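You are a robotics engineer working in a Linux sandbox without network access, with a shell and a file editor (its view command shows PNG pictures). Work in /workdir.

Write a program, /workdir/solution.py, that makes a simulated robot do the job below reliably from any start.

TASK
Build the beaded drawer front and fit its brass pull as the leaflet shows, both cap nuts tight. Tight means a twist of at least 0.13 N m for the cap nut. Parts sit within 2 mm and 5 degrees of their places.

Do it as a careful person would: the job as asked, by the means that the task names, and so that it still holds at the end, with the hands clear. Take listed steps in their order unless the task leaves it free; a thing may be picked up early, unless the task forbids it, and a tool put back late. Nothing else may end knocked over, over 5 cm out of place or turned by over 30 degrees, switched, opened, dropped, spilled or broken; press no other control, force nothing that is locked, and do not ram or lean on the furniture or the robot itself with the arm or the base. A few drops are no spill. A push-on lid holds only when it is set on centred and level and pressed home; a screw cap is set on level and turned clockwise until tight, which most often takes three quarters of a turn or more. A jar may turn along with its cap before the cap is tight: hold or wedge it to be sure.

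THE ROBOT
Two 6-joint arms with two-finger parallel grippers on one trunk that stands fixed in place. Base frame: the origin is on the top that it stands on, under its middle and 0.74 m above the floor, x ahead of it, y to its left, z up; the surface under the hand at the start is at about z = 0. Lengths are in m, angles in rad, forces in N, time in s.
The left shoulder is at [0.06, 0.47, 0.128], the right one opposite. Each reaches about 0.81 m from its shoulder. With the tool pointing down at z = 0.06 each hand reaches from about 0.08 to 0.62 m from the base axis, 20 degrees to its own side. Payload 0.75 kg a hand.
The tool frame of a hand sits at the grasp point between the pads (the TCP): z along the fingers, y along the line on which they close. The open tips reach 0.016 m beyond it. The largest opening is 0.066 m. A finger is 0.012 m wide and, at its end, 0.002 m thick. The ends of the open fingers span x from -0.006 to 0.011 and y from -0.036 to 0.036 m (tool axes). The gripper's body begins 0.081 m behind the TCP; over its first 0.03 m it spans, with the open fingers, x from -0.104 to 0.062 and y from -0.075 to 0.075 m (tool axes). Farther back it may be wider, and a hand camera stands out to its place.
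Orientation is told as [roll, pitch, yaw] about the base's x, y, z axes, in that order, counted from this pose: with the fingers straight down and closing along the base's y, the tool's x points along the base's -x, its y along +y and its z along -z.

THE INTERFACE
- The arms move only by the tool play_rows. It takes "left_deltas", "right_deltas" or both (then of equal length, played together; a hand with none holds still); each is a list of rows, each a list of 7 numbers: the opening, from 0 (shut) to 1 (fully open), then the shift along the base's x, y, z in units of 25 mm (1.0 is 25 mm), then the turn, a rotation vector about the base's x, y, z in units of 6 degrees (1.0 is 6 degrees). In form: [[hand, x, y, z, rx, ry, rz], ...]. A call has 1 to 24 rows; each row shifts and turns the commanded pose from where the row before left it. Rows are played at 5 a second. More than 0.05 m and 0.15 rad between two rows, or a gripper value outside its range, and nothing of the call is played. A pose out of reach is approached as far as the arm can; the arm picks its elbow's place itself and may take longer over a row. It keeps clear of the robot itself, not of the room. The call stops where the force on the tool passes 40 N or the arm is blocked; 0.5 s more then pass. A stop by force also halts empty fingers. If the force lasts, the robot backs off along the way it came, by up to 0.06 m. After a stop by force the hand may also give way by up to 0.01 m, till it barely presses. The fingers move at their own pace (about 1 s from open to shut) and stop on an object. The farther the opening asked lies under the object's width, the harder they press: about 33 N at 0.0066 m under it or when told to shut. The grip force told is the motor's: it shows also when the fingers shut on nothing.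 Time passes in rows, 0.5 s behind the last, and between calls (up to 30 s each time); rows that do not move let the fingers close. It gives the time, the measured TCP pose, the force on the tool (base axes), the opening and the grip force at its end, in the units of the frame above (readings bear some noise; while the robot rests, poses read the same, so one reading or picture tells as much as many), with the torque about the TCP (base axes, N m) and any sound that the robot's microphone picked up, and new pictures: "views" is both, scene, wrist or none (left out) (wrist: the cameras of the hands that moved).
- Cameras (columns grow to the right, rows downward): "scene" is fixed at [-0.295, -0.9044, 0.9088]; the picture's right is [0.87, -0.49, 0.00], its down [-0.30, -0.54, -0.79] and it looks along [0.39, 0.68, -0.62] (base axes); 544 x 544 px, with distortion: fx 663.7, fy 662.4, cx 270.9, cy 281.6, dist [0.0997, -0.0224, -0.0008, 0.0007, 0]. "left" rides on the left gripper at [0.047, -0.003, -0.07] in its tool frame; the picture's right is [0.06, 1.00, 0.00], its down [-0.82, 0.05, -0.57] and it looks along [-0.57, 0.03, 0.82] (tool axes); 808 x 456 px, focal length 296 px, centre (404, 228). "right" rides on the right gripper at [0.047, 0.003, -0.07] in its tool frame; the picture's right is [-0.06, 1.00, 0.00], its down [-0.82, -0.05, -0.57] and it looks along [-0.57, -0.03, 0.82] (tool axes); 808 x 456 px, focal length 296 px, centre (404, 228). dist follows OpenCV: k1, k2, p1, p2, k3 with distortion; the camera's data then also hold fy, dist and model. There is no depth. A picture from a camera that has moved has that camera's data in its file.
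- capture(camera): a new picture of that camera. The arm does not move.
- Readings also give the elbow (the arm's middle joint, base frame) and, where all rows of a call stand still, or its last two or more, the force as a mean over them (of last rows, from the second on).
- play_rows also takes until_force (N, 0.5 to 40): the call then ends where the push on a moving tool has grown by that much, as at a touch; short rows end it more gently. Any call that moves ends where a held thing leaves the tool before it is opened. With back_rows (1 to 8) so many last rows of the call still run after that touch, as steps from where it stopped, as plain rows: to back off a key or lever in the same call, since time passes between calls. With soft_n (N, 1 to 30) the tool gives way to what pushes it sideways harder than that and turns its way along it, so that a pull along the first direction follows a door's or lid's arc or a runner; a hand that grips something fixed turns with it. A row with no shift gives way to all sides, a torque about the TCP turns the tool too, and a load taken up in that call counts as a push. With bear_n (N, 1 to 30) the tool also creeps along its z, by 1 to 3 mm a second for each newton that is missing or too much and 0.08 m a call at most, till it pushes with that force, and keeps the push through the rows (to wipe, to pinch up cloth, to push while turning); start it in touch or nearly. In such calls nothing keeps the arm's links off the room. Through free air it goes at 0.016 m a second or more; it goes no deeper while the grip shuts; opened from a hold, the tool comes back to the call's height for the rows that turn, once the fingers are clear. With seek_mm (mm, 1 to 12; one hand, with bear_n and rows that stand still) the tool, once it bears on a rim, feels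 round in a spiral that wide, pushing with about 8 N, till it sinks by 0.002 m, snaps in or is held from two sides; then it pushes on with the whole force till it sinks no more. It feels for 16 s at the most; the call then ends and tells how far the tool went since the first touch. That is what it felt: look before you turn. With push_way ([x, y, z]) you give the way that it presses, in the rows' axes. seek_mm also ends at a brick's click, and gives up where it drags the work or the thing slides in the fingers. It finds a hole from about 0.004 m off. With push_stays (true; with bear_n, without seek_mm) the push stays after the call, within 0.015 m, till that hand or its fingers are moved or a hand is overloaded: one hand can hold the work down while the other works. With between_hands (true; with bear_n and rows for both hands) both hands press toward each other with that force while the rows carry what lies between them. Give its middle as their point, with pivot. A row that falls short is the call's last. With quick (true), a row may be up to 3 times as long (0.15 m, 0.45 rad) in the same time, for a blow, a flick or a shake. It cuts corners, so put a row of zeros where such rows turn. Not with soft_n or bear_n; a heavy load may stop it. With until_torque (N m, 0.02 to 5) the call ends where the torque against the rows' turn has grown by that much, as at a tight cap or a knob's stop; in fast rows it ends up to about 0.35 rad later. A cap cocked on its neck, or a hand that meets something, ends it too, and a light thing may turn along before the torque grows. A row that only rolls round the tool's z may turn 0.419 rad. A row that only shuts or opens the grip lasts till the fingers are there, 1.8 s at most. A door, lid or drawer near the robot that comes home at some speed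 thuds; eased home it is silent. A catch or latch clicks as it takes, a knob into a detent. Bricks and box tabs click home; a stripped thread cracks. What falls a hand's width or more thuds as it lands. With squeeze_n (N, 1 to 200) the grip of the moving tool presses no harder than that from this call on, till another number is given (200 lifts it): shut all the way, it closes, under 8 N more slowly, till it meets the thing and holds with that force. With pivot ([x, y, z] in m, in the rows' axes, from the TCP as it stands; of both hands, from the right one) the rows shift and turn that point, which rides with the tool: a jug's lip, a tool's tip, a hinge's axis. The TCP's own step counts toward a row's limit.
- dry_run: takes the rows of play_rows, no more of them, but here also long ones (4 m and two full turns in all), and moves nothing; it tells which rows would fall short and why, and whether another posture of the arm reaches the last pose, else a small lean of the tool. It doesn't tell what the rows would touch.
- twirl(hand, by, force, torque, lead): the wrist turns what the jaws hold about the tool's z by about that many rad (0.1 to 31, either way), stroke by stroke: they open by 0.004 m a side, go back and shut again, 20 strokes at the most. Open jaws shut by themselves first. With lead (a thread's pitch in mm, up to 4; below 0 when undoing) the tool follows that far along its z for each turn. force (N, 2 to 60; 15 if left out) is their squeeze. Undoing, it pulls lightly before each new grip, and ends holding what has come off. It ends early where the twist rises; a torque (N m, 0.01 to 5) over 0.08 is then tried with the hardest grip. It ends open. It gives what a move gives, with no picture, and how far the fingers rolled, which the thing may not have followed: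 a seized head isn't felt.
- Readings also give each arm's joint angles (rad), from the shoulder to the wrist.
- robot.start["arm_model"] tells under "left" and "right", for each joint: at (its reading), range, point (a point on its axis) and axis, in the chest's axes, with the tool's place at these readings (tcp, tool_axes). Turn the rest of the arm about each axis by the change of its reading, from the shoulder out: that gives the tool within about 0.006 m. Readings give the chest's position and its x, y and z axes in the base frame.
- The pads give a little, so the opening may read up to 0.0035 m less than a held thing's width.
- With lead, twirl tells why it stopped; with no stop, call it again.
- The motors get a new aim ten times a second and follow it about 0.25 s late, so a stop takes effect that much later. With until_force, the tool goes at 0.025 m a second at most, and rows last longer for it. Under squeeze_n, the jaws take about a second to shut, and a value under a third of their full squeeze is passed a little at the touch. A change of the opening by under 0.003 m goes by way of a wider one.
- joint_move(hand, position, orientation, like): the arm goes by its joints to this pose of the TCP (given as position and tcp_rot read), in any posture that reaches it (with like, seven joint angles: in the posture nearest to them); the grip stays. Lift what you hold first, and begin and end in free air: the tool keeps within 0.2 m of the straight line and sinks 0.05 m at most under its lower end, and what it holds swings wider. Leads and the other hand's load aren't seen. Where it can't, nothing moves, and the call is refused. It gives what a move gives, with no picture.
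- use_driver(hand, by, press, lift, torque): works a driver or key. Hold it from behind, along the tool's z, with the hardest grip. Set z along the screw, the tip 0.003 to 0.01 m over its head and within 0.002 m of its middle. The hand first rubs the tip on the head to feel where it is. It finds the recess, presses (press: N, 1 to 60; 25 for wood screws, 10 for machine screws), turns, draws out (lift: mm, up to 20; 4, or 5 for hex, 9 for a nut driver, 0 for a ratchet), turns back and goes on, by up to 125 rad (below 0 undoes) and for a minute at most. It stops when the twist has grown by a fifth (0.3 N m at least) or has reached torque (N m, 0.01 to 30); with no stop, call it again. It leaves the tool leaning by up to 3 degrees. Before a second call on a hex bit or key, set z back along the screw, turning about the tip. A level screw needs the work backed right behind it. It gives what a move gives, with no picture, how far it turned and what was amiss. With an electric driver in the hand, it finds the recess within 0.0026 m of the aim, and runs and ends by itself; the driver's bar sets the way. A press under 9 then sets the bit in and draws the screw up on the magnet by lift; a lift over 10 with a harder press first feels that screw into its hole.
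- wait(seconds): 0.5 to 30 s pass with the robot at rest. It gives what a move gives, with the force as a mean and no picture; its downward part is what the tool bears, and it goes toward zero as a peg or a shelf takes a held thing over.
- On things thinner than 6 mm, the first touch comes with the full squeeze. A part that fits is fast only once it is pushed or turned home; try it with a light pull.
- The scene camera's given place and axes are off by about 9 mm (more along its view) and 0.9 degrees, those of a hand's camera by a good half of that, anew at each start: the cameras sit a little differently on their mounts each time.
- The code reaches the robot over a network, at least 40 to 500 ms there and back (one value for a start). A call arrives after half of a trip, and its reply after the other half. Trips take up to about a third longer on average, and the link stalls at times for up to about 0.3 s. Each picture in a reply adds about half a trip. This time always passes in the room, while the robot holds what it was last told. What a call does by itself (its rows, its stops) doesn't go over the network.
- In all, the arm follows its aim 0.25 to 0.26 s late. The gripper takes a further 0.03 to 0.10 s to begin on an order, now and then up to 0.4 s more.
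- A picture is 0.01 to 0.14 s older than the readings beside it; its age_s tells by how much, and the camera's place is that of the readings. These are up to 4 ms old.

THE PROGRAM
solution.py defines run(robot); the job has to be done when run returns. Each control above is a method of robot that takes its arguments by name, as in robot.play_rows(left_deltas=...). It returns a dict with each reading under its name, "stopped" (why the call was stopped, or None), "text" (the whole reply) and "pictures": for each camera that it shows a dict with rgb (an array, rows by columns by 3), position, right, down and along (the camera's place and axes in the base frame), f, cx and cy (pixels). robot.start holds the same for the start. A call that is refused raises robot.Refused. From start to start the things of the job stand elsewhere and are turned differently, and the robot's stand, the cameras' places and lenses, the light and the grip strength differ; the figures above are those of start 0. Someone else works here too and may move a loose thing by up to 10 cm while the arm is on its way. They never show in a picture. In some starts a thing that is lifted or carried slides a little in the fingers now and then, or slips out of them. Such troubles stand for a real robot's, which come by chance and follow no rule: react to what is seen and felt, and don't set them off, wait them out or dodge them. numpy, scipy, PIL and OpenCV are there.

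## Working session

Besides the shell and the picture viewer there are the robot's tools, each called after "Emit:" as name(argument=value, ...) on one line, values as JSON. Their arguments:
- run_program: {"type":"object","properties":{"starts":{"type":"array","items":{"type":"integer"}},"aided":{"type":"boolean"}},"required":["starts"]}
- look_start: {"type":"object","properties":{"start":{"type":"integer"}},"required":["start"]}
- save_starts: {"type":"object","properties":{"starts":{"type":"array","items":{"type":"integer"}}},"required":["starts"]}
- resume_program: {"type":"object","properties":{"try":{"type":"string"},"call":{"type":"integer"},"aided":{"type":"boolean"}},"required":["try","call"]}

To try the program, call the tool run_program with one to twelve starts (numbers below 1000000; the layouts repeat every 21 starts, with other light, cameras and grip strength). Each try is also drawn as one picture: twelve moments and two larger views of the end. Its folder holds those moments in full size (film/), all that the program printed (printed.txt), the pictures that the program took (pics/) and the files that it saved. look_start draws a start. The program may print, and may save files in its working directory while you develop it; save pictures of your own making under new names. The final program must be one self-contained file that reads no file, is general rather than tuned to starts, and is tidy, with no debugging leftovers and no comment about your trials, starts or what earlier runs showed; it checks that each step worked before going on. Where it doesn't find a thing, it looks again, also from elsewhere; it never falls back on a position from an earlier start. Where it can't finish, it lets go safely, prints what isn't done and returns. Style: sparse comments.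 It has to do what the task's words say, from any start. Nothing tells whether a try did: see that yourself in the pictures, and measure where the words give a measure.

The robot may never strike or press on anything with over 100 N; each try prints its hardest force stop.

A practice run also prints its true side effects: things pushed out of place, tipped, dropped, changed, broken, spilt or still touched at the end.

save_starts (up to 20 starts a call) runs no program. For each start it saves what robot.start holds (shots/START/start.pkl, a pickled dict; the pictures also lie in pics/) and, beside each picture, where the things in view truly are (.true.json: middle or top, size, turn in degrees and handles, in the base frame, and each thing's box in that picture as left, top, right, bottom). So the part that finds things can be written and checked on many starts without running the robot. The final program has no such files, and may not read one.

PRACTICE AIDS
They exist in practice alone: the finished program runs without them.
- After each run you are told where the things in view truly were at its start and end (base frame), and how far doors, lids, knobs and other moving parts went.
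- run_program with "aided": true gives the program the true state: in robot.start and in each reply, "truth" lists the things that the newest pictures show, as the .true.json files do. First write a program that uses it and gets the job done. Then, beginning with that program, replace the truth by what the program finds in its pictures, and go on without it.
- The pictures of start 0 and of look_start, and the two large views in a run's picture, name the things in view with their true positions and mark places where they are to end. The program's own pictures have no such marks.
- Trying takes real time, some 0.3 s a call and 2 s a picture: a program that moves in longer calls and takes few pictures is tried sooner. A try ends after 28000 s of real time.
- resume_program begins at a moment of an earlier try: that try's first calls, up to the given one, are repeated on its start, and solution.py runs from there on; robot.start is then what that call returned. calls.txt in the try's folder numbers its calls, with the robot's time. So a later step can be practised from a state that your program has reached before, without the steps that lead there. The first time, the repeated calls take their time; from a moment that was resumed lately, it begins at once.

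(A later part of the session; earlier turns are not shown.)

```bash
cd /workdir; cat src/f_plan.py
```

```text
# ---------------------------------------------------------------- choosing grasps and ways

FINGERTIPS = shift(2.6 * MM, 0, 16 * MM)
CARRY = 0.09


def opening_for(shape):
    return shape.size[1] + 0.015


def drawn_back(tool, distance):
    """The tool pose moved as nearly upward as it can be without going sideways between the fingers."""
    up = np.cross(tool[:3, 1], np.cross((0, 0, 1), tool[:3, 1]))
    return shift(*distance * up / norm(up)) @ tool


def unleaned(part):
    """A part's pose, rolled back so far that a hand which takes it stays off the table."""
    lean, middle = np.arcsin(part.pose[2, 1]), shift(z=part.shape.size[2] / 2)
    excess = 0 if part.parent else lean - np.clip(lean, -0.5, 0.5)
    return part.pose @ middle @ turn(0, -excess) @ inv(middle)


def grasp_at(shape, x, degrees=0):
    centre = shift(z=FINGERTIPS[2, 3]) if shape is SHAPES[NUT] else FINGERTIPS
    tilt = np.radians(degrees)
    return shift(x, 0, shape.size[2] - shape.depth + 3 * MM * abs(np.sin(tilt))) @ turn(1, tilt) @ DOWN @ inv(centre)


def grasps(shape):
    """Tool poses in a part's frame, and what each costs."""
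    length = shape.size[0]
    places, tilts = (0, -0.15 * length, 0.15 * length) if length > 0.05 else (0,), range(-30, 31, 10)
    if shape in TOPPLED and 'bead' in shape.kind:
        places, tilts = np.array([-1, 1]) * min(0.18 * length, 0.025), range(-20, 21, 10)
    elif shape.fall_axis == 1:
        tilts = range(-45, 46, 5)
    options = list(itertools.product(places, tilts, (0, np.pi) if len(shape.turns) == 1 else (0,)))
    return (np.array([turn(2, yaw) @ grasp_at(shape, x, tilt) for x, tilt, yaw in options]),
            np.array([80 * abs(x) + 4 * np.radians(tilt) ** 2 for x, tilt, _ in options]))


def hand_points(opening):
    """Points on the hand, and the room that each should have under it."""
    wedge = finger_shape(opening).solids[0].points
    tips = np.vstack([wedge[:4] + f * (wedge[4:] - wedge[:4]) for f in (0, 0.05, 0.12, 0.25, 0.5, 1)])
    body = np.array(list(itertools.product((-104, -50, 10, 62), (-75, -25, 25, 75), (-81,)))) * MM
    points = np.vstack([tips, tips * (1, -1, 1), body])
    return points, 0.15 * (FINGERTIPS[2, 3] - points[:, 2])


def look_up(heights, points):
    i, j = np.moveaxis(np.rint((points[..., :2] - CORNER) / CELL).astype(int), -1, 0)
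    return heights[np.clip(j, 0, CELLS[1] - 1), np.clip(i, 0, CELLS[0] - 1)]


class Terrain:
    """Heights over the table of all that is not held."""

    def __init__(self, world, without=None):
        self.front, self.tops = world.front, np.zeros(CELLS[::-1], np.float32)
        solids = [apply(thing.pose, solid.points) for thing in world.things
                  if thing is not without for solid in thing.shape.solids]
        for points in sorted(solids, key=lambda p: p[:, 2].max()):
            cv2.fillConvexPoly(self.tops, footprint(points), points[:, 2].max())
        self.tops = np.maximum(self.tops, world.heights)
        self.broad = cv2.dilate(self.tops, np.ones((7, 7)))
        for point in world.bad_spots:
            self.broad[disc(point[:2], 0.015) > 0] = 0.1

    def intrusion(self, points, room):
        return np.maximum(0, (look_up(self.tops, points) + room - points[..., 2]).max(-1))

    def effort(self, arm, tools, opening, rise=0.022):
        """Cost of working at each of these tool poses; infinite out of reach."""
        leeway = np.minimum(arm.leeway(tools), arm.leeway(shift(z=rise) @ tools))
        cost, ok = np.full(leeway.shape, np.inf), leeway > 0
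        points, room = hand_points(opening)
        depth = self.intrusion(apply(tools[ok], points), room)
        cost[ok] = 6 * np.exp(-leeway[ok] / 0.13) + 2 * np.sqrt(depth / MM) + depth / (5 * MM)
        return cost

    def spots(self, shape, count, margin=0.005):
        """Level places between the arms where a part can be set down, and what each costs."""
        steps = np.arange(-0.4, 0.4, 0.01)
        grid = self.front.pose @ np.array([shift(x, y) for x in steps for y in steps])
        grid = grid[(abs(grid[:, 1, 3]) < 0.2) & (abs(grid[:, 0, 3] - 0.3) < 0.2)]
        spots = (grid[:, None] @ turn(2, np.radians(np.arange(0, 180, 15)))).reshape(-1, 4, 4)
        along, across = (np.linspace(-side / 2, side / 2, 2 + int(side / 0.007)) for side in shape.size[:2] + 2 * margin)
        points = apply(spots, np.array(list(itertools.product(along, across, (0,)))))
        top = spots[:, 2, 3] = look_up(self.broad, points).max(1)
        level = (look_up(self.tops, points) > top[:, None] - 2 * MM).mean(1)
        known = (top < 2 * MM) | (abs(top - 0.026) < 2 * MM) & (shape.solids[0].stuff == BRASS)
        cost = 10 * (1 - level) + 2 * (top < 0.02)
        keep = np.random.default_rng(0).permutation(np.flatnonzero((level > 0.85) & known))
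        keep = keep[np.argsort(cost[keep].round(1), kind='stable')[:count]]
        return spots[keep], cost[keep]

    def way(self, arm, goal, load):
        """Poses to pass on the way to a goal so that the hand and its load stay clear."""
        points, room = hand_points(OPENING)
        if load:
            outline = np.linspace(load.shape.corners[:4], load.shape.corners[4:], 9).reshape(-1, 3)
            points, room = np.vstack([points, apply(load.local, outline)]), np.r_[room, np.zeros(len(outline))]
        middle = arm.true_pose((arm.q + arm.joints_for(goal)) / 2)
        inward = (arm.shoulder - middle[:3, 3])[:2]
        options = [(0, [goal])] + [(0.02 * (pull + rise), [shift(*pull * inward / norm(inward), rise) @ middle, goal])
                                   for pull, rise in ((0.07, 0.03), (0.14, 0.03), (0.1, 0.09))]

        def cost(option):
            tools = np.array([arm.true_pose(q) for q in arm.route(option[1], 0.04)])
            return option[0] + self.intrusion(apply(tools, points), room + 0.012).max()
        return min(options, key=cost)[1]


class Planner:
    """Finds the cheapest way to bring a part to its goal, directly or by way of a spot on which it rests.

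    The goal of an upright part is its place; that of a toppled one is a pose from which it falls the right way.
    """

    RELAY = 4

    def __init__(self, world, arms, part, target):
        self.arms, self.part, self.shape = arms, part, part.shape
        self.terrain = Terrain(world, part)
        self.grasps, self.costs = grasps(self.shape)
        self.turns = self.shape.turns
        self.goals, self.extra = target @ self.turns, 0
        if self.shape in TOPPLED and 'bead' not in part.kind:
            self.goals, self.extra = self.brinks()

    def brinks(self):
        shape = self.shape
        spots, cost = self.terrain.spots(shape, 1200 // len(self.turns), 0.012)
        balance = np.degrees(np.arctan2(shape.size[1 - shape.fall_axis], shape.size[2]))
        options = [(spots @ turn(2, yaw) @ shape.rolled(shape.fall_axis, -balance - more) @ symmetry, cost + 40 / more)
                   for yaw in (0, np.pi) for more in (14, 24) for symmetry in self.turns]
        return np.concatenate([poses for poses, _ in options]), np.concatenate([cost for _, cost in options])[:, None]

    def efforts(self, arm, poses, grasps):
        """Costs by pose, symmetry and grasp."""
        tools = (poses[:, None] @ self.turns)[:, :, None] @ grasps
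        return self.terrain.effort(arm, tools, opening_for(self.shape))

    def finish(self, arm, grasps):
        """Costs by goal and grasp."""
        if self.shape in TOPPLED:
            if 'bead' in self.part.kind:
                return np.zeros((1, len(grasps)))
            return self.terrain.effort(arm, self.goals[:, None] @ grasps, opening_for(self.shape)) + self.extra
        tools = (shift(z=0.008) @ self.goals)[:, None] @ grasps
        cost = self.terrain.effort(arm, tools, self.shape.size[1], 0.04 if self.part.kind == FOOT else 0.014)
        if self.part.kind == NUT:
            # a nut is turned about the tool's axis, and its first stroke has to be a long one
            cost[:, grasps[:, 2, 2] > -0.995] = np.inf
            cost += 2 * np.maximum(0, arm.solve(tools)[..., 5] + 1.5)
        return cost

    def onward(self):
        """Spots, and the cost of finishing from each."""
        spots, cost = self.terrain.spots(self.shape, 5000 // max(2, len(self.turns)))
        if len(self.turns) == 1:
            spots, cost = np.concatenate([spots, spots @ turn(2, np.pi)]), np.tile(cost, 2)
        best = np.full(len(spots), np.inf)
        for arm in self.arms:
            rest = self.finish(arm, self.grasps).min(0, initial=np.inf) + self.costs
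            ok = np.isfinite(rest)
            if ok.any():
                best = np.minimum(best, (self.efforts(arm, spots, self.grasps[ok]).min(1) + rest[ok]).min(1))
        ok = np.isfinite(best)
        return spots[ok], (best + cost + self.RELAY)[ok]

    def pick(self):
        """The cheapest first step: its cost, the arm, the part's symmetry and the grasp."""
        starts = np.array([self.efforts(arm, self.part.pose[None], self.grasps)[0] + self.costs for arm in self.arms])
        rests = np.array([self.finish(arm, self.grasps).min(0, initial=np.inf) for arm in self.arms])
        if (starts + rests[:, None]).min() > self.RELAY + 2:
            spots, onward = self.onward()
            for k, arm in enumerate(self.arms):
                ok = np.isfinite(starts[k]).any(0)
                if ok.any() and len(spots):
                    relay = (self.efforts(arm, spots, self.grasps[ok]).min(1) + onward[:, None]).min(0)
                    rests[k, ok] = np.minimum(rests[k, ok], relay)
        total = starts + rests[:, None]
        k, s, g = np.unravel_index(total.argmin(), total.shape)
        return total.min(), self.arms[k], self.turns[s], self.grasps[g]

    def put(self, arm, aside=False):
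        """Where the held part goes next: the pose, and whether that is its goal."""
        grasp = inv(self.part.local)[None]
        direct = self.finish(arm, grasp)[:, 0]
        cost = np.inf if aside else direct.min(initial=np.inf)
        if cost > self.RELAY + 2:
            spots, onward = self.onward()
            total = self.efforts(arm, spots, grasp)[..., 0] + onward[:, None]
            if len(spots) and total.min() < cost:
                k, s = np.unravel_index(total.argmin(), total.shape)
                return spots[k] @ self.turns[s], False
            if np.isinf(cost):
                raise Trouble('no place for the %s is within reach' % self.part.kind)
        return self.goals[direct.argmin()], True
```

```bash
cd /workdir; sed -n 1,330p src/g_job.py
```

```text
# ---------------------------------------------------------------- the job

# the leaflet's steps: part, its places on the drawer front (x, y in mm), its height there,
# its turn in degrees, and the height at which it first meets its dowels, groove or stud
STEPS = [('short frame piece', [(-130, 0), (130, 0)], 12, 90, 26),
         ('long frame piece', [(0, -70), (0, 70)], 12, 0, 26),
         ('long bead', [(0, -45), (0, 45)], 12, 0, 26),
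         ('short bead', [(-105, 0), (105, 0)], 12, 90, 26),
         (FOOT, [(-48, 0), (48, 0)], 26, 0, 62),
         (BAR, [(0, 0)], 46, 0, 62),
         (NUT, [(-48, 0), (48, 0)], 54, 0, 62)]
SURVEY = np.array([(-15, 0.2, 0.27, 0, 0), (-72, 0.2, 0.27, 0, 0), (-78, 0.34, 0.28, 0, 0), (-72, 0.47, 0.27, 12, 0),
                   (-55, 0.5, 0.22, 10, 75), (-55, 0.5, 0.22, 10, -75), (-48, 0.47, 0.27, 12, 0),
                   (-45, 0.34, 0.28, 0, 0), (-20, 0.47, 0.27, 12, 0), (-10, 0.34, 0.28, 0, 0)])
PARKED = (0, 0.22, 0.26)
MEETING = shift(0.27, 0, 0.13)
STROKE, LEAD, THREAD = 2.7, 1 * MM, 6 * MM
# the pads creep, so a wrist that has come to rest reads only about half of the twist that it gave
TIGHT, RESTING = 0.13, 0.5
# a picture that makes no sense shows as an error in the sums
MISHAPS = Trouble, ValueError, IndexError, cv2.error


def spiral(radius, count=12):
    angles = np.arange(count) * 2 * np.pi / 5.3
    return radius * np.sqrt(np.linspace(0.25, 1, count))[:, None] * np.c_[np.cos(angles), np.sin(angles), 0 * angles]


def fingertips_on(part):
    return inv(part.local) @ FINGERTIPS


class Job:
    def __init__(self, robot):
        self.world = World()
        self.arms = [Arm(self.world.belief, side, robot) for side in ('left', 'right')]
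        self.steps = [(kind, [flat(x * MM, y * MM, z * MM, np.radians(yaw)) for x, y in places], rim * MM)
                      for kind, places, z, yaw, rim in STEPS]
        self.active, self.slot, self.surveys, self.attempts = self.arms[0], 0, 0, 0
        self.last_seen, self.faults = {}, []
        self.frictions, self.free_run = [], 0
        for arm in self.arms:
            arm.reply = robot.start
            self.world.open_view(arm)

    def load(self, arm):
        return next((thing for thing in self.world.things if thing.parent is arm), None)

    def use(self, arm):
        if self.active is not arm:
            self.park(self.active)
        self.active = arm

    def park(self, arm):
        self.travel(arm, arm.facing(*PARKED), picture=False)

    def raised(self, arm, tool):
        """The tool pose at carrying height."""
        load = self.load(arm)
        lowest = (tool @ FINGERTIPS)[2, 3]
        if load:
            lowest = min(lowest, apply(tool @ load.local, load.shape.corners)[:, 2].min())
        return arm.within_reach(shift(z=max(0, CARRY - lowest)) @ tool)

    def travel(self, arm, goal, picture=True):
        start = self.raised(arm, arm.pose)
        if start[2, 3] > arm.pose[2, 3] + 0.01:
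            arm.glide(start, pace=0.02)
        load = self.load(arm)
        arm.glide(*Terrain(self.world, load).way(arm, goal, load), picture=picture)

    def recover(self):
        """Lifts the hands clear after a mishap, and checks that they still hold their loads."""
        for arm in sorted(self.arms, key=lambda arm: self.load(arm) is not None):
            part = self.load(arm)
            arm.play([arm.lead(arm.q, 0)] * 2)
            if part and arm.width < part.shape.size[1] - 4 * MM:
                self.lose(part)
            if not self.load(arm):
                arm.set_grip(max(arm.width + 0.005, arm.grip * OPENING))
            if arm.pose[2, 3] < 0.18:
                arm.glide(arm.within_reach(drawn_back(arm.pose, 0.025)), pace=0.008)
                arm.glide(self.raised(arm, arm.pose))
            if arm is not self.active:
                self.park(arm)
            arm.jump(arm.pose)

    # ------------------------------------------------------------ looking for things

    def look(self, arm, tool, grip=0):
        arm.grip = 0 if self.load(arm) else grip
        self.travel(arm, arm.within_reach(tool))
        return self.world.open_view(arm)

    def look_around(self, point, arm=None, close=False):
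        """Views of a point from three sides."""
        arm = arm or min(self.arms, key=lambda arm: norm(arm.shoulder - point) - 0.05 * (arm is self.active))
        self.use(arm)
        x, y = (point - arm.shoulder)[:2]
        azimuth, radius = np.degrees(np.arctan2(y, x)) * np.sign(arm.shoulder[1]), np.hypot(x, y)
        reach = np.clip(radius, 0.2, 0.58 if close else 0.5)
        points, room = hand_points(OPENING)
        for roll in (-90, 0, 90):
            tool = arm.facing(azimuth, reach, 0.105 if close else 0.22, 150 * max(0, radius - reach), roll)
            tool = tool @ shift(x=0.02)
            rise = Terrain(self.world, self.load(arm)).intrusion(apply(tool, points), room + 0.01)
            yield self.look(arm, shift(z=min(rise, 0.06)) @ tool, close)

    def survey(self):
        """Looks over the whole table with both hands, each time from somewhat other places."""
        world, views = self.world, []
        swerve = np.array([4, 0.02, -0.02, 0, 25]) * np.sin(2 * self.surveys)
        self.surveys += 1
        for arm in self.arms:
            self.use(arm)
            own = [self.look(arm, arm.facing(*outlook + swerve)) for outlook in SURVEY]
            if not world.calibrate(own) and world.front:
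                own += self.look_around(world.front.pose[:3, 3], arm)
                world.calibrate(own)
            views += own
        if not world.front:
            raise Trouble('the drawer front is not found')
        world.discover(views)
        return views

    def find_front(self):
        """Looks for the drawer front afresh, for it may have been moved."""
        world = self.world
        for view in self.look_around(world.front.pose[:3, 3], self.active):
            score, T = world.sighting(view)
            if score:
                world.front.loosen(50, 50, 0, 0, 0, 300)
                if world.register(view, T):
                    note('  front', world.front.pose[:3, 3] * 1e3)
                    return
        raise Trouble('the drawer front is not found')

    def lose(self, part):
        self.last_seen[part.kind] = part.pose
        self.world.remove(part)

    def watch(self, T, close=False):
        views = []
        for view in self.look_around(T[:3, 3], close=close):
            self.world.follow(view, self.world.front)
            views.append(view)
        return views

    def identify(self, views, kind, near=None):
        """Looks closely at the likeliest spots in these views till one of them holds the part."""
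        for lead in self.world.leads(views, kind, near)[:3]:
            if self.world.examine(views + self.watch(lead, close=True), kind, lead):
                return

    def search(self, kind):
        """Looks where a part was last seen, and then everywhere."""
        world, near = self.world, self.last_seen.pop(kind, None)
        if near is not None:
            self.identify(self.watch(near), kind, near)
        if not world.loose(kind):
            for thing in list(world.things):
                if any({kind, thing.kind} <= set(kinds) for kinds in LOOKALIKES):
                    world.remove(thing)
            views = self.survey()
            note('  surveyed', [(t.kind, (t.pose[:2, 3] * 1e3).round().tolist()) for t in world.loose(kind)])
            if not world.loose(kind):
                self.identify(views, kind)

    # ------------------------------------------------------------ taking and letting go

    def close_in(self, arm, part, grasp):
        """Brings the fingers round a part in two steps, each after a look at it."""
        world = self.world
        part.loosen(2, 2, 1, 3, 3, 20)
        for distance in (part.shape.depth + 0.012, 0):
            view = world.open_view(arm)
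            world.follow(view, world.front)
            if not world.follow(view, part, 3).good:
                return False
            arm.grip = opening_for(part.shape) / OPENING
            goal = arm.within_reach(drawn_back(unleaned(part) @ grasp, distance))
            arm.glide(goal, pace=0.012 if distance else 0.006, picture=bool(distance))
        arm.settle(unleaned(part) @ grasp, 2)
        return True

    def grip(self, arm, part, grasp):
        arm.set_grip(0)
        if not -4 * MM < arm.width - part.shape.size[1] < 1.5 * MM:
            arm.set_grip(max(opening_for(part.shape), arm.width + 0.006))
            return False
        part.correct(offset(inv(part.pose) @ unleaned(part)))
        part.loosen(1, 3, 0.7, 30, 15, 40)
        part.attach(arm)
        T, H = self.world.belief.relative(part, arm)
        self.world.belief.observe(H[1::2], offset(inv(T) @ inv(grasp))[1::2], np.array([0.3, 20, 10]) * MM)
        self.attempts = 0
        note('  grasp', offset(inv(grasp @ FINGERTIPS) @ fingertips_on(part)) * 1e3)
        return True

    def pick(self, arm, part, grasp):
        self.use(arm)
        arm.grip = 1
        self.travel(arm, self.raised(arm, part.pose @ grasp))
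        there = self.close_in(arm, part, grasp)
        if not (there and self.grip(arm, part, grasp)):
            self.world.misses.append(part.pose)
            self.lose(part)
            raise Trouble(('the grip missed the %s' if there else 'the %s is not where it was') % part.kind)
        arm.glide(arm.within_reach(shift(z=0.022) @ arm.pose), pace=0.008)

    def release(self, arm, part, parent, gap):
        arm.set_grip(part.shape.size[1] + 2 * gap)
        part.attach(parent)
        part.loosen(3 if part.kind == 'long bead' else 1, 1, 3, 30, 30, 20)
        arm.glide(arm.within_reach(drawn_back(arm.pose, 0.024)), pace=0.008)
        arm.grip = 1
        arm.glide(self.raised(arm, arm.pose), pace=0.015, picture=True)
        return self.behold(arm, part)

    def behold(self, arm, part):
        view = self.world.open_view(arm)
        self.world.follow(view, self.world.front)
        return self.world.follow(view, part, 3).good

    def seated(self, arm, part, place, seen):
        """Whether a part that was let go lies at its place; in doubt it is looked at from both sides."""
        above = arm.pose
        for side in (1, -1, 0):
            miss = inv(place) @ part.local
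            if part.kind == NUT:
                miss = miss @ turn(2, -yaw_of(miss))
            _, aside, high = abs(apply(miss, part.shape.corners) - part.shape.corners).max(0)
            note('  placed', seen, offset(miss) * 1e3, '%.1f %.1f' % (aside * 1e3, high * 1e3))
            if seen and aside < 3 * MM and high < 3.5 * MM and abs(yaw_of(miss)) < np.radians(3.5):
                return True
            if side:
                way = self.world.front.pose[:3, :3] @ place[:3, 1]
                way *= side * np.sign(way @ (arm.shoulder - above[:3, 3]))
                part.loosen(1, 0.3, 3, 10, 30, 10)
                arm.glide(arm.within_reach(shift(*0.055 * way) @ above), picture=True)
                seen = self.behold(arm, part)
        return False

    def check_top(self, arm, bead):
        """Tells the round top of a held bead from its flat base, which the outline does not show."""
        self.travel(arm, arm.within_reach(shift(z=0.01) @ self.raised(arm, arm.pose)))
        self.slacken(arm, bead, 2, 20)
        bead.loosen(0, 0, 0, 20 if bead.shape not in TOPPLED else 150, 0, 0)
        view = self.world.open_view(arm)
        if not self.world.follow(view, bead, 6).good:
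            raise Trouble('the %s is not seen in the hand' % bead.kind)
        standing, lying, inverted = postures(bead.kind)
        roundness = view.roundness(bead.shape, inv(view.pose) @ bead.pose)
        note('  round', bead.shape is lying, '%.1f' % roundness)
        bead.may_be_inverted = bead.shape is lying
        if roundness < 0 and bead.shape is lying:
            bead.relabel(turn(2, np.pi))
        elif roundness < 0:
            bead.shape = inverted

    def hand_over(self, giver, bead):
        """Rolls a toppled bead by a quarter turn: one hand holds it out aslant, the other takes it."""
        world, taker = self.world, self.arms[1 - self.arms.index(giver)]
        shapes, held = postures(bead.kind), fingertips_on(bead)[0, 3]
        before, after = bead.shape, shapes[shapes.index(bead.shape) - 1]
        quarter = before.upright @ turn(2, np.pi * (held < 0)) @ inv(after.upright)
        offered = MEETING @ turn(0, -np.sign(taker.shoulder[1]) * np.pi / 4) @ shapes[0].turns
        tools = offered @ inv(bead.local @ quarter)
        self.travel(giver, tools[tools[:, 2, 2].argmin()])
        self.slacken(giver, bead, 2, 20)
        if not world.follow(world.open_view(giver), bead, 6).good:
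            raise Trouble('the %s is not seen in the hand' % bead.kind)
        grasp = grasp_at(after, abs(fingertips_on(bead)[0, 3]) - min(0.36 * after.size[0], 0.045))
        bead.relabel(quarter)
        bead.shape = after
        try:
            taker.grip = 1
            self.travel(taker, drawn_back(bead.pose @ grasp, 0.08))
            if not (self.close_in(taker, bead, grasp) and self.grip(taker, bead, grasp)):
                raise Trouble('the %s is not handed over' % bead.kind)
        except Trouble:
            bead.relabel(inv(quarter))
            bead.shape = before
            raise
        self.active = taker
        giver.set_grip(opening_for(before))
        giver.glide(drawn_back(giver.pose, 0.06), pace=0.012)
        self.park(giver)

    # ------------------------------------------------------------ setting down

    def slacken(self, arm, part, slide, swing):
        """Allows for a slide between the fingertips and a swing about them, in mm and mrad."""
        A = adjoint(inv(part.local) @ FINGERTIPS)
        self.world.belief.loosen(part.index, A @ spread(slide, 0.05, slide, 3, swing, 2) @ A.T)

    def look_down(self, arm, part, slide):
        """Measures the held part and the drawer front in one picture."""
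        world = self.world
        self.slacken(arm, part, slide, 10 * slide)
        view = world.open_view(arm)
        held, front = world.follow(view, part, 3), world.follow(view, world.front, 3)
        if not held.good:
            held = world.follow(view, part, 6)
        note('  look', '%.2f %.2f' % (held.support, front.support), fingertips_on(part)[:3, 3] * 1e3)
        return held.good, front.good

    def lay_down(self, arm, part, spot):
        def tool(height):
            return shift(z=height) @ spot @ inv(part.local)
        self.travel(arm, self.raised(arm, tool(0)))
        self.look_down(arm, part, 2)
        arm.glide(arm.within_reach(tool(0.02)), pace=0.015, picture=True)
        self.look_down(arm, part, 0.5)
        arm.glide(tool(0.004), pace=0.005)
        arm.settle(tool(0.004), 4)
        here = part.pose[:3, 3]
        arm.creep(here, np.linspace(here, np.r_[here[:2], spot[2, 3] - 0.004], 5))
        note('  down', (part.pose - spot)[:3, 3] * 1e3)
        if part.pose[2, 3] > spot[2, 3] + 0.006:
            self.world.bad_spots.append(spot[:3, 3])
            raise Trouble('the %s does not come to rest' % part.kind)
        return self.release(arm, part, None, 0.006)

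    def insert(self, arm, part, place, rim):
        world = self.world

        def goal(height):
```

```bash
cd /workdir; sed -n 330,620p src/g_job.py
```

```text
        def goal(height):
            return world.front.pose @ shift(z=height - place[2, 3]) @ place

        def tool(height):
            return goal(height) @ inv(part.local)

        def height():
            return (inv(world.front.pose) @ part.pose)[2, 3]

        def seat():
            """How low the part can go; on a bead the fingertips may meet the frame first."""
            tips = apply(inv(world.front.pose) @ arm.pose, hand_points(0)[0][:4])[:, 2].min()
            return max(place[2, 3], height() - tips + 0.027) if 'bead' in part.kind else place[2, 3]

        def threaded():
            """Gives a nut its first turn, which has to draw it down the stud."""
            if height() > rim - 0.5 * MM:
                arm.creep(part.pose[:3, 3], goal(rim - 0.005)[:3, 3] + spiral(2 * MM))
            start = arm.q[5]
            arm.roll(STROKE, picture=True)
            self.frictions, self.free_run = [arm.twist], 2 * np.pi * THREAD / LEAD - (STROKE - start) - 1.5
            self.look_down(arm, part, 0.3)
            note('  turned', offset(inv(goal(rim)) @ part.pose)[:3] * 1e3)
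            if height() < rim - 1.2 * MM:
                return True
            arm.roll(start)
            return False

        def touch_down():
            for above in (0.011, 0.004):
                arm.glide(arm.within_reach(tool(rim + above)), pace=0.008, picture=True)
                self.look_down(arm, part, 0.3)
            arm.settle(tool(rim + 0.003), 2)
            note('  hover', offset(inv(goal(rim + 0.003)) @ part.pose) * 1e3, 'sd', np.sqrt(np.diag((lambda H: H @ world.belief.P @ H.T)(world.belief.relative(part, world.front)[1]))) * 1e3)
            arm.creep(part.pose[:3, 3], np.array([goal(rim + z * MM)[:3, 3] for z in (3, 2, 0.5, -1, -2.5, -4)]))
            note('  first', offset(inv(goal(rim)) @ part.pose) * 1e3)

        def sink():
            """Pushes on while the part yields, and feels round where it does not."""
            last, radii = rim, [2, 3, 4]
            while height() > seat() + 1.5 * MM:
                now = height()
                if now < last - 1.8 * MM:
                    arm.glide(tool(max(seat() - 0.004, now - 0.022)), pace=0.005, free=False)
                elif radii and not (part.kind == 'long bead' and now < rim - 0.004 and len(radii) < 3):
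                    arm.creep(part.pose[:3, 3], goal(now - 0.004)[:3, 3] + spiral(radii.pop(0) * MM))
                else:
                    return False
                last = now
                note('  push ', offset(inv(goal(seat())) @ part.pose) * 1e3, len(radii))
            return True

        self.travel(arm, self.raised(arm, tool(rim + 0.02)))
        held, front = self.look_down(arm, part, 3)
        if not front:
            self.find_front()
        if not (held and front):
            raise Trouble('the %s and its place are not both in sight' % part.kind)
        for _ in range(4):
            touch_down()
            home = threaded() if part.kind == NUT else sink()
            if part.kind == 'long bead' and height() < rim - 0.004:
                return self.bed_in(arm, part, rim)
            if home:
                return
            self.slacken(arm, part, 0.3, 20)
            arm.glide(arm.within_reach(shift(z=rim + 0.012 - height()) @ arm.pose), pace=0.006)
        raise Trouble('the %s does not go in' % part.kind)

    def bed_in(self, arm, bead, rim):
        """A long bead may have one end on the frame: it is drawn toward its lower end till both are in the groove."""
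        front = self.world.front
        for _ in range(3):
            bead.loosen(3, 0, 0, 0, 0, 0)
            self.slacken(arm, bead, 1.5, 60)
            arm.play([arm.aim], True)
            self.look_down(arm, bead, 0.1)
            T = inv(front.pose) @ bead.pose
            top = T[2, 3] + abs(T[2, 0]) * bead.shape.size[0] / 2
            note('  askew' if top > rim - 1.5 * MM else '  level', T[:3, 3] * 1e3, '%.0f top %.1f' % (T[2, 0] * 1e3, top * 1e3), front.pose[:2, 3] * 1e3)
            if top < rim - 1.5 * MM:
                return
            way = front.pose[:3, 0] * -np.sign(T[2, 0] * T[0, 0])
            drawn = shift(*np.clip(abs(T[0, 3]) + 0.003, 0.006, 0.012) * way) @ arm.pose
            arm.glide(shift(z=0.002) @ drawn, shift(z=-0.011) @ drawn, pace=0.003, free=False)
            front.loosen(3, 1, 0, 0, 0, 8)

    # ------------------------------------------------------------ screwing down

    def round_nut(self, arm, nut, height):
        """The upright tool pose, at the wrist's present turn, with the fingertips so far above a nut's bottom.

        To be run down a nut is held near the wrist's axis, to be twisted hard near the fingertips' middle.
        """
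        T = nut.pose @ shift(z=FINGERTIPS[2, 3] + height) @ DOWN
        return T @ turn(2, yaw_of(inv(T) @ arm.pose)) @ shift(x=-2.2 * MM if self.free_run < 1 else -0.8 * MM)

    def sight_nut(self, arm, nut):
        """Finds a nut on its stud in the newest picture; the drawer front may have been dragged along."""
        world, view = self.world, self.world.open_view(arm)
        for doubt in (1, 6):
            world.front.loosen(doubt, doubt, 0, 0, 0, 6 * doubt)
            fits = world.follow(view, world.front, 3 * doubt), world.follow(view, nut, 3)
            note('  sight', doubt, '%.2f %.2f' % (fits[0].support, fits[1].support), offset(inv(self.round_nut(arm, nut, 0.0055)) @ arm.pose)[:3] * 1e3, world.front.pose[:2, 3] * 1e3, '%.1f' % np.degrees(yaw_of(world.front.pose)))
            if fits[1].good:
                break
        return fits[0].good, fits[1].good

    def return_to(self, arm, nut):
        """Brings the fingers back round a nut that is on its stud."""
        arm.grip = 1
        for height in (0.05, 0.025):
            arm.glide(arm.within_reach(self.round_nut(arm, nut, height)), pace=0.012, picture=True)
            front, seen = self.sight_nut(arm, nut)
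            if not front:
                self.find_front()
                raise Trouble('the drawer front has moved')
            if not seen:
                self.lose(nut)
                raise Trouble('the cap nut has come off')
        arm.grip = opening_for(nut.shape) / OPENING
        arm.glide(arm.within_reach(self.round_nut(arm, nut, 0.0075)), pace=0.005)

    def regrip(self, arm, nut):
        """Lets go of a nut, winds the wrist back, looks and grips again well clear of the bar."""
        arm.set_grip(opening_for(nut.shape))
        if arm.roll(-STROKE, picture=True):
            raise Trouble('the wrist is held up')
        if not self.sight_nut(arm, nut)[1]:
            raise Trouble('the cap nut is out of sight')
        arm.settle(self.round_nut(arm, nut, 0.0055), 2.5, 3)
        arm.set_grip(0)
        if abs(arm.width - nut.shape.size[1]) > 4 * MM:
            raise Trouble('the grip missed the cap nut')

    def stroke(self, arm, nut):
        """Turns a nut till the wrist's end or its seat, and gives the twist beyond the wrist's friction.

        Near the seat it goes step by step, as fingers that slip far squeeze the nut out.
        """
        twist = 0
        while arm.aim[5] < STROKE - 0.1 and twist < TIGHT:
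            step = min(max(self.free_run, 0.34), STROKE - arm.aim[5])
            if arm.roll(arm.aim[5] + step, 0.4 if step > 1 else 0.18):
                raise Trouble('the cap nut has slipped from the fingers')
            twist = (arm.twist - np.median(self.frictions)) / RESTING
            if twist < TIGHT:
                self.frictions.append(arm.twist)
            if self.free_run > 0:
                nut.local[2, 3] -= LEAD * step / (2 * np.pi)
            self.free_run -= step
        note('  stroke left %.1f twist %.2f w %.1f' % (self.free_run, twist, arm.width * 1e3), 'free %.2f' % np.median(self.frictions))
        return twist

    def fasten(self, arm, nut, place):
        """Runs a nut down, and twists it on till several fresh grips in a row show it tight."""
        twists, tight = [], False
        for _ in range(22):
            self.regrip(arm, nut)
            twist = self.stroke(arm, nut)
            twists = twists + [twist] if twist >= TIGHT else []
            tight = len(twists) >= 5 or len(twists) >= 3 and np.mean(twists[-3:]) > 2.4 * TIGHT
            if tight:
                break
        print('Cap nut: the wrist holds %.2f N m at rest.' % (RESTING * max(twists, default=0)))
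        note('  twist', _ + 1, np.array(twists) * RESTING * 100, 'F %.0f' % arm.reply[arm.side + '_grasp_force'])
        nut.local = place.copy()
        seen = self.release(arm, nut, self.world.front, 0.0075)
        arm.jump(arm.pose)
        if not (self.seated(arm, nut, place, seen) and tight):
            self.faults.append('a cap nut is not tight')
        self.world.merge(nut, place)

    # ------------------------------------------------------------ the steps

    def choose(self, kind, places):
        """The part and the place to go on with, and how to take the part."""
        parts = self.world.loose(kind)
        if not parts:
            raise Trouble('no %s is found' % kind)
        plans = {(i, j): Planner(self.world, self.arms, part, self.world.front.pose @ place).pick()
                 for i, part in enumerate(parts) for j, place in enumerate(places)}

        def total(pair):
            """A part that has come to lie on the drawer front goes first."""
            rest = [plan[0] for (i, j), plan in plans.items() if i != pair[0] and j != pair[1]]
            in_the_way = self.world.on_front(*parts[pair[0]].pose[:2, 3])
            return min(plans[pair][0], 100) + 0.9 * min(*rest, 100, 100) - 10 * in_the_way
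        i, j = min(plans, key=total)
        return parts[i], j, plans[i, j]

    def fetch(self, kind, places):
        if kind in self.last_seen or not self.world.loose(kind):
            self.search(kind)
        part, self.slot, (cost, arm, symmetry, grasp) = self.choose(kind, places)
        note(arm.robot.n, 'pick', kind, arm.side, 'cost %.1f' % cost, part.pose[:3, 3] * 1e3, 'tilt %.0f' % np.degrees(np.arcsin(grasp[0, 2])), 'x %.0f' % ((grasp @ FINGERTIPS)[0, 3] * 1e3), 'TOPPLED' * (part.shape in TOPPLED))
        if np.isinf(cost):
            self.lose(part)
            raise Trouble('the %s is out of reach' % kind)
        part.relabel(symmetry)
        self.pick(arm, part, grasp)

    def advance(self, kind, places, rim):
        """Takes a part one move nearer to one of these places."""
        world, arm = self.world, self.active
        for nut in world.loose(NUT):
            if nut.parent is world.front:
                self.return_to(arm, nut)
                self.fasten(arm, nut, places[self.slot])
                return places.pop(self.slot)
        if not self.load(arm):
            self.fetch(kind, places)
        arm, part = self.active, self.load(self.active)
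        stuck, self.attempts = self.attempts >= 2, self.attempts + 1
        if part.may_be_inverted and not stuck:
            self.check_top(arm, part)
        toppled = part.shape in TOPPLED
        if toppled and 'bead' in kind and not stuck:
            return self.hand_over(arm, part)
        goal, final = Planner(world, self.arms, part, world.front.pose @ places[self.slot]).put(arm, stuck)
        note(arm.robot.n, '  put', final, goal[:3, 3] * 1e3, 'w %.1f' % (arm.width * 1e3))
        if toppled or not final:
            if not self.lay_down(arm, part, goal) or final or stuck:
                self.lose(part)
            return
        place = inv(world.front.pose) @ goal
        self.insert(arm, part, place, rim)
        if kind == NUT:
            world.remove(part)
            nut = world.add(part.shape, shift(z=THREAD - 0.7 * LEAD) @ place, spread(0.3, 0.3, 1, 1, 1, 1), world.front)
            self.fasten(arm, nut, place)
            return places.pop(self.slot)
        if not self.seated(arm, part, place, self.release(arm, part, world.front, 0.0025 if rim < 0.03 else 0.005)):
            part.attach(None)
            raise Trouble('the %s does not sit right' % kind)
        miss = offset(inv(place) @ part.local)
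        world.merge(part, place @ flat(*np.clip(miss[:2], -0.6 * MM, 0.6 * MM), 0, miss[5] * (kind == FOOT)))
        places.pop(self.slot)

    def begin(self):
        for arm in self.arms:
            arm.jump(arm.facing(*PARKED))
        self.survey()

    def work(self):
        moves, upset = 0, False
        while self.steps and moves < 14:
            kind, places, rim = self.steps[0]
            count, moves = len(places), moves + 1
            try:
                if upset:
                    self.recover()
                upset = False
                if not self.world.front:
                    self.begin()
                checkpoint(self)
                self.advance(kind, places, rim)
            except MISHAPS as mishap:
                note(self.active.robot.n, 'TROUBLE', mishap, '' if isinstance(mishap, Trouble) else _tb.format_exc())
                print('Trying again: %s.' % mishap)
                upset = True
            if len(places) < count:
                moves = 0
            if not places:
                self.steps.pop(0)

    def finish(self):
        """Sets down what is still held, takes the hands clear and tells what is left undone."""
        for _ in range(3):
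            try:
                if self.steps:
                    self.recover()
                if self.load(self.active):
                    self.attempts = 2
                    self.advance(*self.steps[0])
                self.park(self.active)
                break
            except MISHAPS as mishap:
                note(self.active.robot.n, 'TROUBLE', mishap, '' if isinstance(mishap, Trouble) else _tb.format_exc())
                print('Trying again: %s.' % mishap)
        self.faults += ['%d x %s not fitted' % (len(places), kind) for kind, places, _ in self.steps]
        print('Not done: %s.' % '; '.join(self.faults) if self.faults else 'Done.')


def run(robot):
    job = Job(robot)
    job.work()
    job.finish()
```

```bash
cd /workdir; cat dev/nt.sh dev/mk.sh dev/final.sh dev/r1.py dev/tail.py dev/sm.py; ls runs | tail -12; ls runs/030_start217
```

```text
#!/bin/bash
# notes of the newest run of a start, from call $2 on, $3 lines
r=$(ls -d /workdir/runs/*_start$1 | tail -1)
awk -v a=${2:-0} '/^[0-9]+ /{if($1>=a)p=1} p' $r/notes.txt | grep -v '^  File\|^    ' | sed 's/  */ /g; s/\[ /[/g; s/frame piece/fr/' | cut -c1-${4:-150} | head -${3:-60}
#!/bin/bash
cd /workdir; cat src/[a-z]_*.py dev/tail.py "$@" > solution.py; python -m py_compile solution.py && wc -l solution.py
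#!/bin/bash
cd /workdir; cat src/[a-z]_*.py | grep -vE '^ *(note|checkpoint)\(' > ${1:-solution.py}; python -m py_compile ${1:-solution.py} && wc -l ${1:-solution.py}
def run(robot):
    try:
        job=_job(robot); job.work(); job.finish()
    except Exception as e:
        note(_tb.format_exc()); print('FAIL',repr(e)[:100])


import pickle as _pk, time as _tm, os as _os, copy as _copy, traceback as _tb
class Rec:
    def __init__(s,r,n=0):
        s._r=r; s.start=r.start; s.Refused=r.Refused; s._f=open('log.pk','wb'); s.n=n; s._put('start',{},r.start); s.n=n
    def _put(s,name,kw,out):
        o=dict(out); o['pictures']={h:{**{k:v for k,v in p.items() if k!='rgb'},'png':cv2.imencode('.png',p['rgb'],[cv2.IMWRITE_PNG_COMPRESSION,1])[1]} for h,p in out.get('pictures',{}).items()}
        _pk.dump(dict(name=name,kw=kw,out=o,n=s.n),s._f); s._f.flush(); s.t=out['t']
    def __getattr__(s,name):
        def f(**kw):
            out=getattr(s._r,name)(**kw); s.n+=1; s._put(name,kw,out); out['n']=s.n
            if out.get('stopped'): note(s.n,'   STOP',name,out['stopped'])
            return out
        return f
_lf=None
def note(*a):
    global _lf
    _lf=_lf or open('notes.txt','w')
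    with np.printoptions(precision=1,suppress=True,linewidth=200): print(*a,file=_lf,flush=True)
_ALL=lambda:{**SHAPES,**{'T%d'%k:v for k,v in enumerate(TOPPLED)}}
_KL=('Job','World','Belief','Thing','Arm','Shape','Solid','Place')
class _P(_pk.Pickler):
    def persistent_id(s,o):
        if isinstance(o,Rec): return 'robot'
        if isinstance(o,type) and o.__name__ in _KL: return o.__name__
        if isinstance(o,dict) and 'pictures' in o: return 'reply'
        if isinstance(o,View): return 'none'
        if isinstance(o,Shape): return next(('S:'+k for k,v in _ALL().items() if v is o),None)
def _load(f,robot):
    class U(_pk.Unpickler):
        def persistent_load(s,k): return robot if k=='robot' else robot.start if k=='reply' else None if k=='none' else _ALL()[k[2:]] if k[:2]=='S:' else globals()[k]
    return U(open(f,'rb')).load()
def checkpoint(job):
    r=job.arms[0].robot
    _os.makedirs('ck',exist_ok=True)
    with open('ck/%d_%.2f.pk'%(r.n,r.t),'wb') as f: _P(f).dump(job)
    if r.n<40: note(*['%s %s;'%(t.kind,(t.pose[:2,3]*1e3).round().astype(int)) for t in job.world.things])
    note(r.n,'t %.0f cpu %.0f'%(r.t,_tm.process_time()),'-----')
_fl=None
_follow=World.follow
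def _follow2(self,view,thing,*a,**k):
    global _fl
    T,H=self.belief.relative(thing,view.arm.camera); S=H@self.belief.P@H.T+JITTER; scene=self.scene(view,thing)
    fit=_follow(self,view,thing,*a,**k)
    _fl=_fl or open('fits.pk','wb')
    raw=lambda sh:([(s.points.astype(np.float32),s.stuff) for s in sh.solids],sh.kind)
    nm=lambda sh:next((k for k,v in _ALL().items() if v is sh),None) or raw(sh)
    if fit.seen: _pk.dump(dict(n=view.reply.get('n',0),side=view.arm.side,kind=thing.kind,held=thing.parent is view.arm,shape=nm(thing.shape),T=T,S=S,scene=[(nm(s),U) for s,U in scene],step=fit.step,seen=fit.seen,support=fit.support,strength=fit.strength,good=fit.good,width=view.arm.width,mount=view.arm.camera.local,pose=view.pose),_fl); _fl.flush()
    return fit
World.follow=_follow2
def _job(robot):
    import glob
    if robot.start['t']>0:
        S=_os.getcwd().split('start')[-1].split('_')[0]
        c=[(abs(float(f.split('_')[-1][:-3])-robot.start['t']),-_os.path.getmtime(f),f) for f in glob.glob('/workdir/runs/*_start%s/ck/*.pk'%S)]
        f=min(c,key=lambda x:(round(x[0],1),x[1]))[2]
        rec=Rec(robot,int(f.split('/')[-1].split('_')[0])); note('resume',f,robot.start['t'])
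        job=_load(f,rec)
        for t in job.world.things: t.shape=Shape(FRONT,t.shape.solids) if t.kind==FRONT else t.shape if hasattr(t.shape,'rings') else SHAPES[t.kind]
        job.world.misses=getattr(job.world,'misses',[]); [setattr(t,'may_be_inverted',getattr(t,'may_be_inverted',False)) for t in job.world.things]; job.attempts=getattr(job,'attempts',0); job.world.bad_spots=getattr(job.world,'bad_spots',[]); job.last_seen={k:v for k,v in job.last_seen.items() if v.shape==(4,4)}
        return job
    return Job(Rec(robot))
def truth(job,arm,*names):
    arm.play([arm.aim],True)
    T=arm.reply.get('truth') or []
    T=T['things'] if isinstance(T,dict) else T
    df=next(t for t in T if t['name']=='drawer front'); B=inv(flat(*df['centre'][:2],0,np.radians(df['yaw'])))
    note('  TRUE',*[(t['name'][:7],(apply(B,t['centre'])*1e3).round(1).tolist(),round(float(wrap(t['yaw']-df['yaw'],180)),1),t.get('tilt'),t.get('foot_top_z')) for t in T if t['name'] in names and norm(apply(B,t['centre'])[:2])<.14])
import sys,glob,re
AB={'short frame piece':'SF','long frame piece':'LF','long bead':'LB','short bead':'SB','foot':'ft','pull bar':'bar','cap nut':'nut'}
for r in sorted(glob.glob('/workdir/runs/%s_start*'%sys.argv[1]),key=lambda r:int(r.split('start')[1])):
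    o=[];h=0;t=''
    for l in open(r+'/notes.txt'):
        l=l.strip(); m=re.match(r'(\d+) pick (.*) (left|right)',l)
        if m: o.append(' %s:%s%s'%(m[1],AB[m[2]],m[3][0].upper())); h=0
        elif 'put False' in l: o.append('>')
        elif l.startswith('hover'): h+=1; o.append('+' if h>1 else '')
        elif l.startswith('examine'): o.append('{e%s}'%re.search(r' (\d \d\.\d\d)',l)[1])
        elif l.startswith('round'): o.append('{%s}'%l)
        elif l.startswith('surveyed'): o.append('{survey}')
        elif l.startswith('DROP'): o.append('{DROP}')
        elif l.startswith('askew'): o.append('a')
        elif l.startswith('twist'): o.append('(%s)'%l[6:])
        elif 'TROUBLE' in l:
            x=l.split('TROUBLE ')[1]
            for k,v in AB.items(): x=x.replace(k,v)
            x=re.sub(r'stopped in row \d+ \(\w+ hand\): |; the commanded.*|the | and its place are not both','',x)
            o.append('[%s %s]'%(l.split()[0],x[:32]))
        elif 'Error' in l: o.append(l)
        elif '-----' in l: t=l[:-6]
    print('S'+r.split('start')[1],''.join(o),'|',t)
024_start121
025_start121
026_start121
027_start121
028_start121
029_start121
030_start210
030_start211
030_start214
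030_start215
030_start217
030_start218
calls.txt
ck
film
film.png
fits.pk
log.pk
notes.txt
pics
printed.txt
solution.py
```

```bash
cd /workdir; grep -n "" runs/030_start217/printed.txt | tail -120 | cut -c1-200; cat tmp/u1.py tmp/u2.py tmp/t6.py
```

```text
1:Trying again: the long bead does not sit right.
2:Trying again: the cap nut does not go in.
3:Trying again: stopped in row 6 (left hand): the held thing left the tool; the commanded pose is now the measured one.
4:Trying again: stopped in row 7 (left hand): the held thing left the tool; the commanded pose is now the measured one.
5:Trying again: the drawer front is not found.
6:Trying again: the cap nut and its place are not both in sight.
7:Cap nut: the wrist holds 0.17 N m at rest.
8:Cap nut: the wrist holds 0.17 N m at rest.
9:Done.
exec(open('/workdir/tmp/t6.py').read())
W,V,tr=setup(sys.argv[1])
off0=World.offers; O=[]
def offers(self,views,guesses,fallen=False):
    for o in off0(self,views,guesses,fallen): O.append(o); yield o
World.offers=offers
W.discover(V)
for s,T,P,sh in O:
    if 'frame' in sh.kind and s>.3:
        cover=[v.covers(sh,inv(v.pose)@T) for v in V]; per=[]
        for k in np.argsort(cover)[::-1][:4]:
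            f=V[k].best_fit(sh,inv(V[k].pose)@T,P+spread(1.5,1.5,1.5,3,3,3),[],1); per.append('%d:%.0f/%.2f'%(k,f.seen,f.strength))
        print(AB[sh.kind],'%.2f'%s,(T[:3,3]*1e3).round(),*per)
print([(AB[t[0]],(t[1][:2]*1e3).round().tolist()) for t in tr if 'frame' in t[0]])
ims=[overlay(v,v.rgb,[(t.shape,inv(v.pose)@t.pose) for t in W.things if 'frame' in t.kind or t.kind==FRONT])[:330] for v in [V[int(k)] for k in sys.argv[2:]]]
if ims: mont(ims,2,'/workdir/tmp/a.png',.8)
exec(open('/workdir/tmp/t6.py').read())
def cal(run,show=False):
    L=loadpk(run,False); E=[e for e in L[1:] if e['out'].get('pictures')][:20]
    for e in [L[0]]+E:
        for p in e['out']['pictures'].values(): p['rgb']=cv2.imdecode(p['png'],1)
    W=World(); r=R(); r.start=L[0]['out']; arms={h:Arm(W.belief,h,r) for h in('left','right')}; out=[]; ims=[]
    for a in arms.values(): a.reply=r.start; W.open_view(a)
    for h,a in arms.items():
        own=[]
        for e in E:
            if h in e['out']['pictures']: a.take(e['out']);a.reply=e['out']; own.append(W.open_view(a)); own[-1].rgb=e['out']['pictures'][h]['rgb']
        S=[W.sighting(v) for v in own]
        if show: ims+=[overlay(v,v.rgb,[(SHAPES[FRONT],s[1])])[:400] for v,s in zip(own,S) if s[0]]
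        ok=W.calibrate(own)
        fits=[v.best_fit(W.front.shape,inv(v.pose)@W.front.pose,spread(1,1,1,3,3,3),[],1) for v in own] if W.front else []
        out.append('%s %s sight %s fit %s'%(h[0],ok,' '.join('%d:%.0f'%(k,s[0]) for k,s in enumerate(S) if s[0]),' '.join('%d:%.0f/%.2f'%(k,f.seen,f.support) for k,f in enumerate(fits) if f.seen>60)))
    print(run.split('/')[-1],*out,sep='\n   ',flush=True)
    if ims: mont(ims[:6],3,'/workdir/tmp/a.png',.55)
if __name__=='__main__':
    runs=[r for a in sys.argv[1:] for r in sorted(glob.glob('runs/'+a))]
    import multiprocessing as mp
    if len(runs)==1: cal(runs[0],True)
    else:
        with mp.Pool(2) as p: p.map(cal,runs,1)
import sys,os
exec(open('/workdir/dev/off.py').read())
NM={'pull foot':'foot'}
class R: pass
def setup(run):
    """calibrated survey views of a run (cached poses)"""
    L=loadpk(run,False); cache=run+'/cal.pk'; E=[e for e in L[1:] if e['out'].get('pictures')][:20]
    for e in [L[0]]+E:
        for p in e['out']['pictures'].values(): p['rgb']=cv2.imdecode(p['png'],1)
    if not os.path.exists(cache):
        W=World(); r=R(); r.start=L[0]['out']; arms={h:Arm(W.belief,h,r) for h in('left','right')}; V=[]
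        for h,a in arms.items():
            a.reply=r.start; W.open_view(a); own=[]
            for e in E:
                if h in e['out']['pictures']: a.take(e['out']);a.reply=e['out']; own.append(W.open_view(a))
            assert W.calibrate(own); V+=own
        pickle.dump((W.front.pose,[(v.pose,v.hidden,v.buried) for v in V]),open(cache,'wb'))
    F,C=pickle.load(open(cache,'rb')); W=World(); W.front=W.add(SHAPES[FRONT],F,spread(1,1,1,1,1,1)); V=[]
    for e,c in zip(E,C):
        p=list(e['out']['pictures'].values())[0]; v=View(p); v.pose,v.hidden,v.buried=c; v.rgb=p['rgb']; V.append(v)
    tr=[(NM.get(x['name'],x['name']),np.array(x['centre']),np.radians(x['yaw'])) for x in lay(int(run.split('start')[1])%21) if NM.get(x['name'],x['name']) in NEEDED]
    return W,V,tr
AB={'short frame piece':'SF','long frame piece':'LF','long bead':'LB','short bead':'SB','foot':'ft','pull bar':'bar','cap nut':'nut'}
def match(tr,kind,T):
    c=apply(T,(0,0,SHAPES[kind].size[2]/2)); d=[norm(t[1]-c) if t[0]==kind else 9 for t in tr]; m=int(np.argmin(d)); return (m if d[m]<.022 else None),d[m]
World.tie=lambda *a:None
STRESS=float(os.environ.get('STRESS',3)); LONG=float(os.environ.get('LONG',0))
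note=print
def test(run):
    W,V,tr=setup(run); _OFFERS.clear(); t=time.time(); W.discover(V); t=time.time()-t
    best={}; false=[]
    for s,T,_,k in _OFFERS:
        k=k.kind
        m,d=match(tr,k,T)
        if m is not None: best[m]=max(best.get(m,0),s)
        elif all(norm(x[1][:2]-T[:2,3])>.03 for x in tr): false.append((s,AB[k],int(T[0,3]*1e3),int(T[1,3]*1e3)))
    got=[match(tr,th.kind,th.pose) for th in W.things[1:]]
    wrong=['%s(%.0f,%.0f)%.2f'%(AB[th.kind],*th.pose[:2,3]*1e3,th.strength) for th,g in zip(W.things[1:],got) if g[0] is None]
    miss=['%s(%.0f,%.0f)%.2f'%(AB[x[0]],*x[1][:2]*1e3,best.get(j,0)) for j,x in enumerate(tr) if j not in [g[0] for g in got]]
    low=sorted((s,AB[tr[m][0]]) for m,s in best.items())[:3]
    le=[(inv(th.pose)@np.r_[tr[g[0]][1],1])[0]*1e3 for th,g in zip(W.things[1:],got) if g[0] is not None and th.kind=='long bead']
    print(run.split('start')[1],'%.0fs n%d'%(t,len(_OFFERS)),'LB',np.round(le),'err%.0f'%(1e3*max(g[1] for g in got if g[0] is not None)),'low',*['%s%.2f'%(k,s) for s,k in low],'| false',*['%s%.2f(%d,%d)'%(k,s,x,y) for s,k,x,y in sorted(false)[::-1][:2]],'| WRONG'*bool(wrong),*wrong,'| MISS'*bool(miss),*miss,flush=True)
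    return W,V,tr
if sys.argv[0].endswith('t6.py'):
    runs=[r for a in sys.argv[1:] for r in sorted(glob.glob('runs/'+a))]
    import multiprocessing as mp
    def job(r): test(r)
    with mp.Pool(2) as p: p.map(job,runs,1)
```

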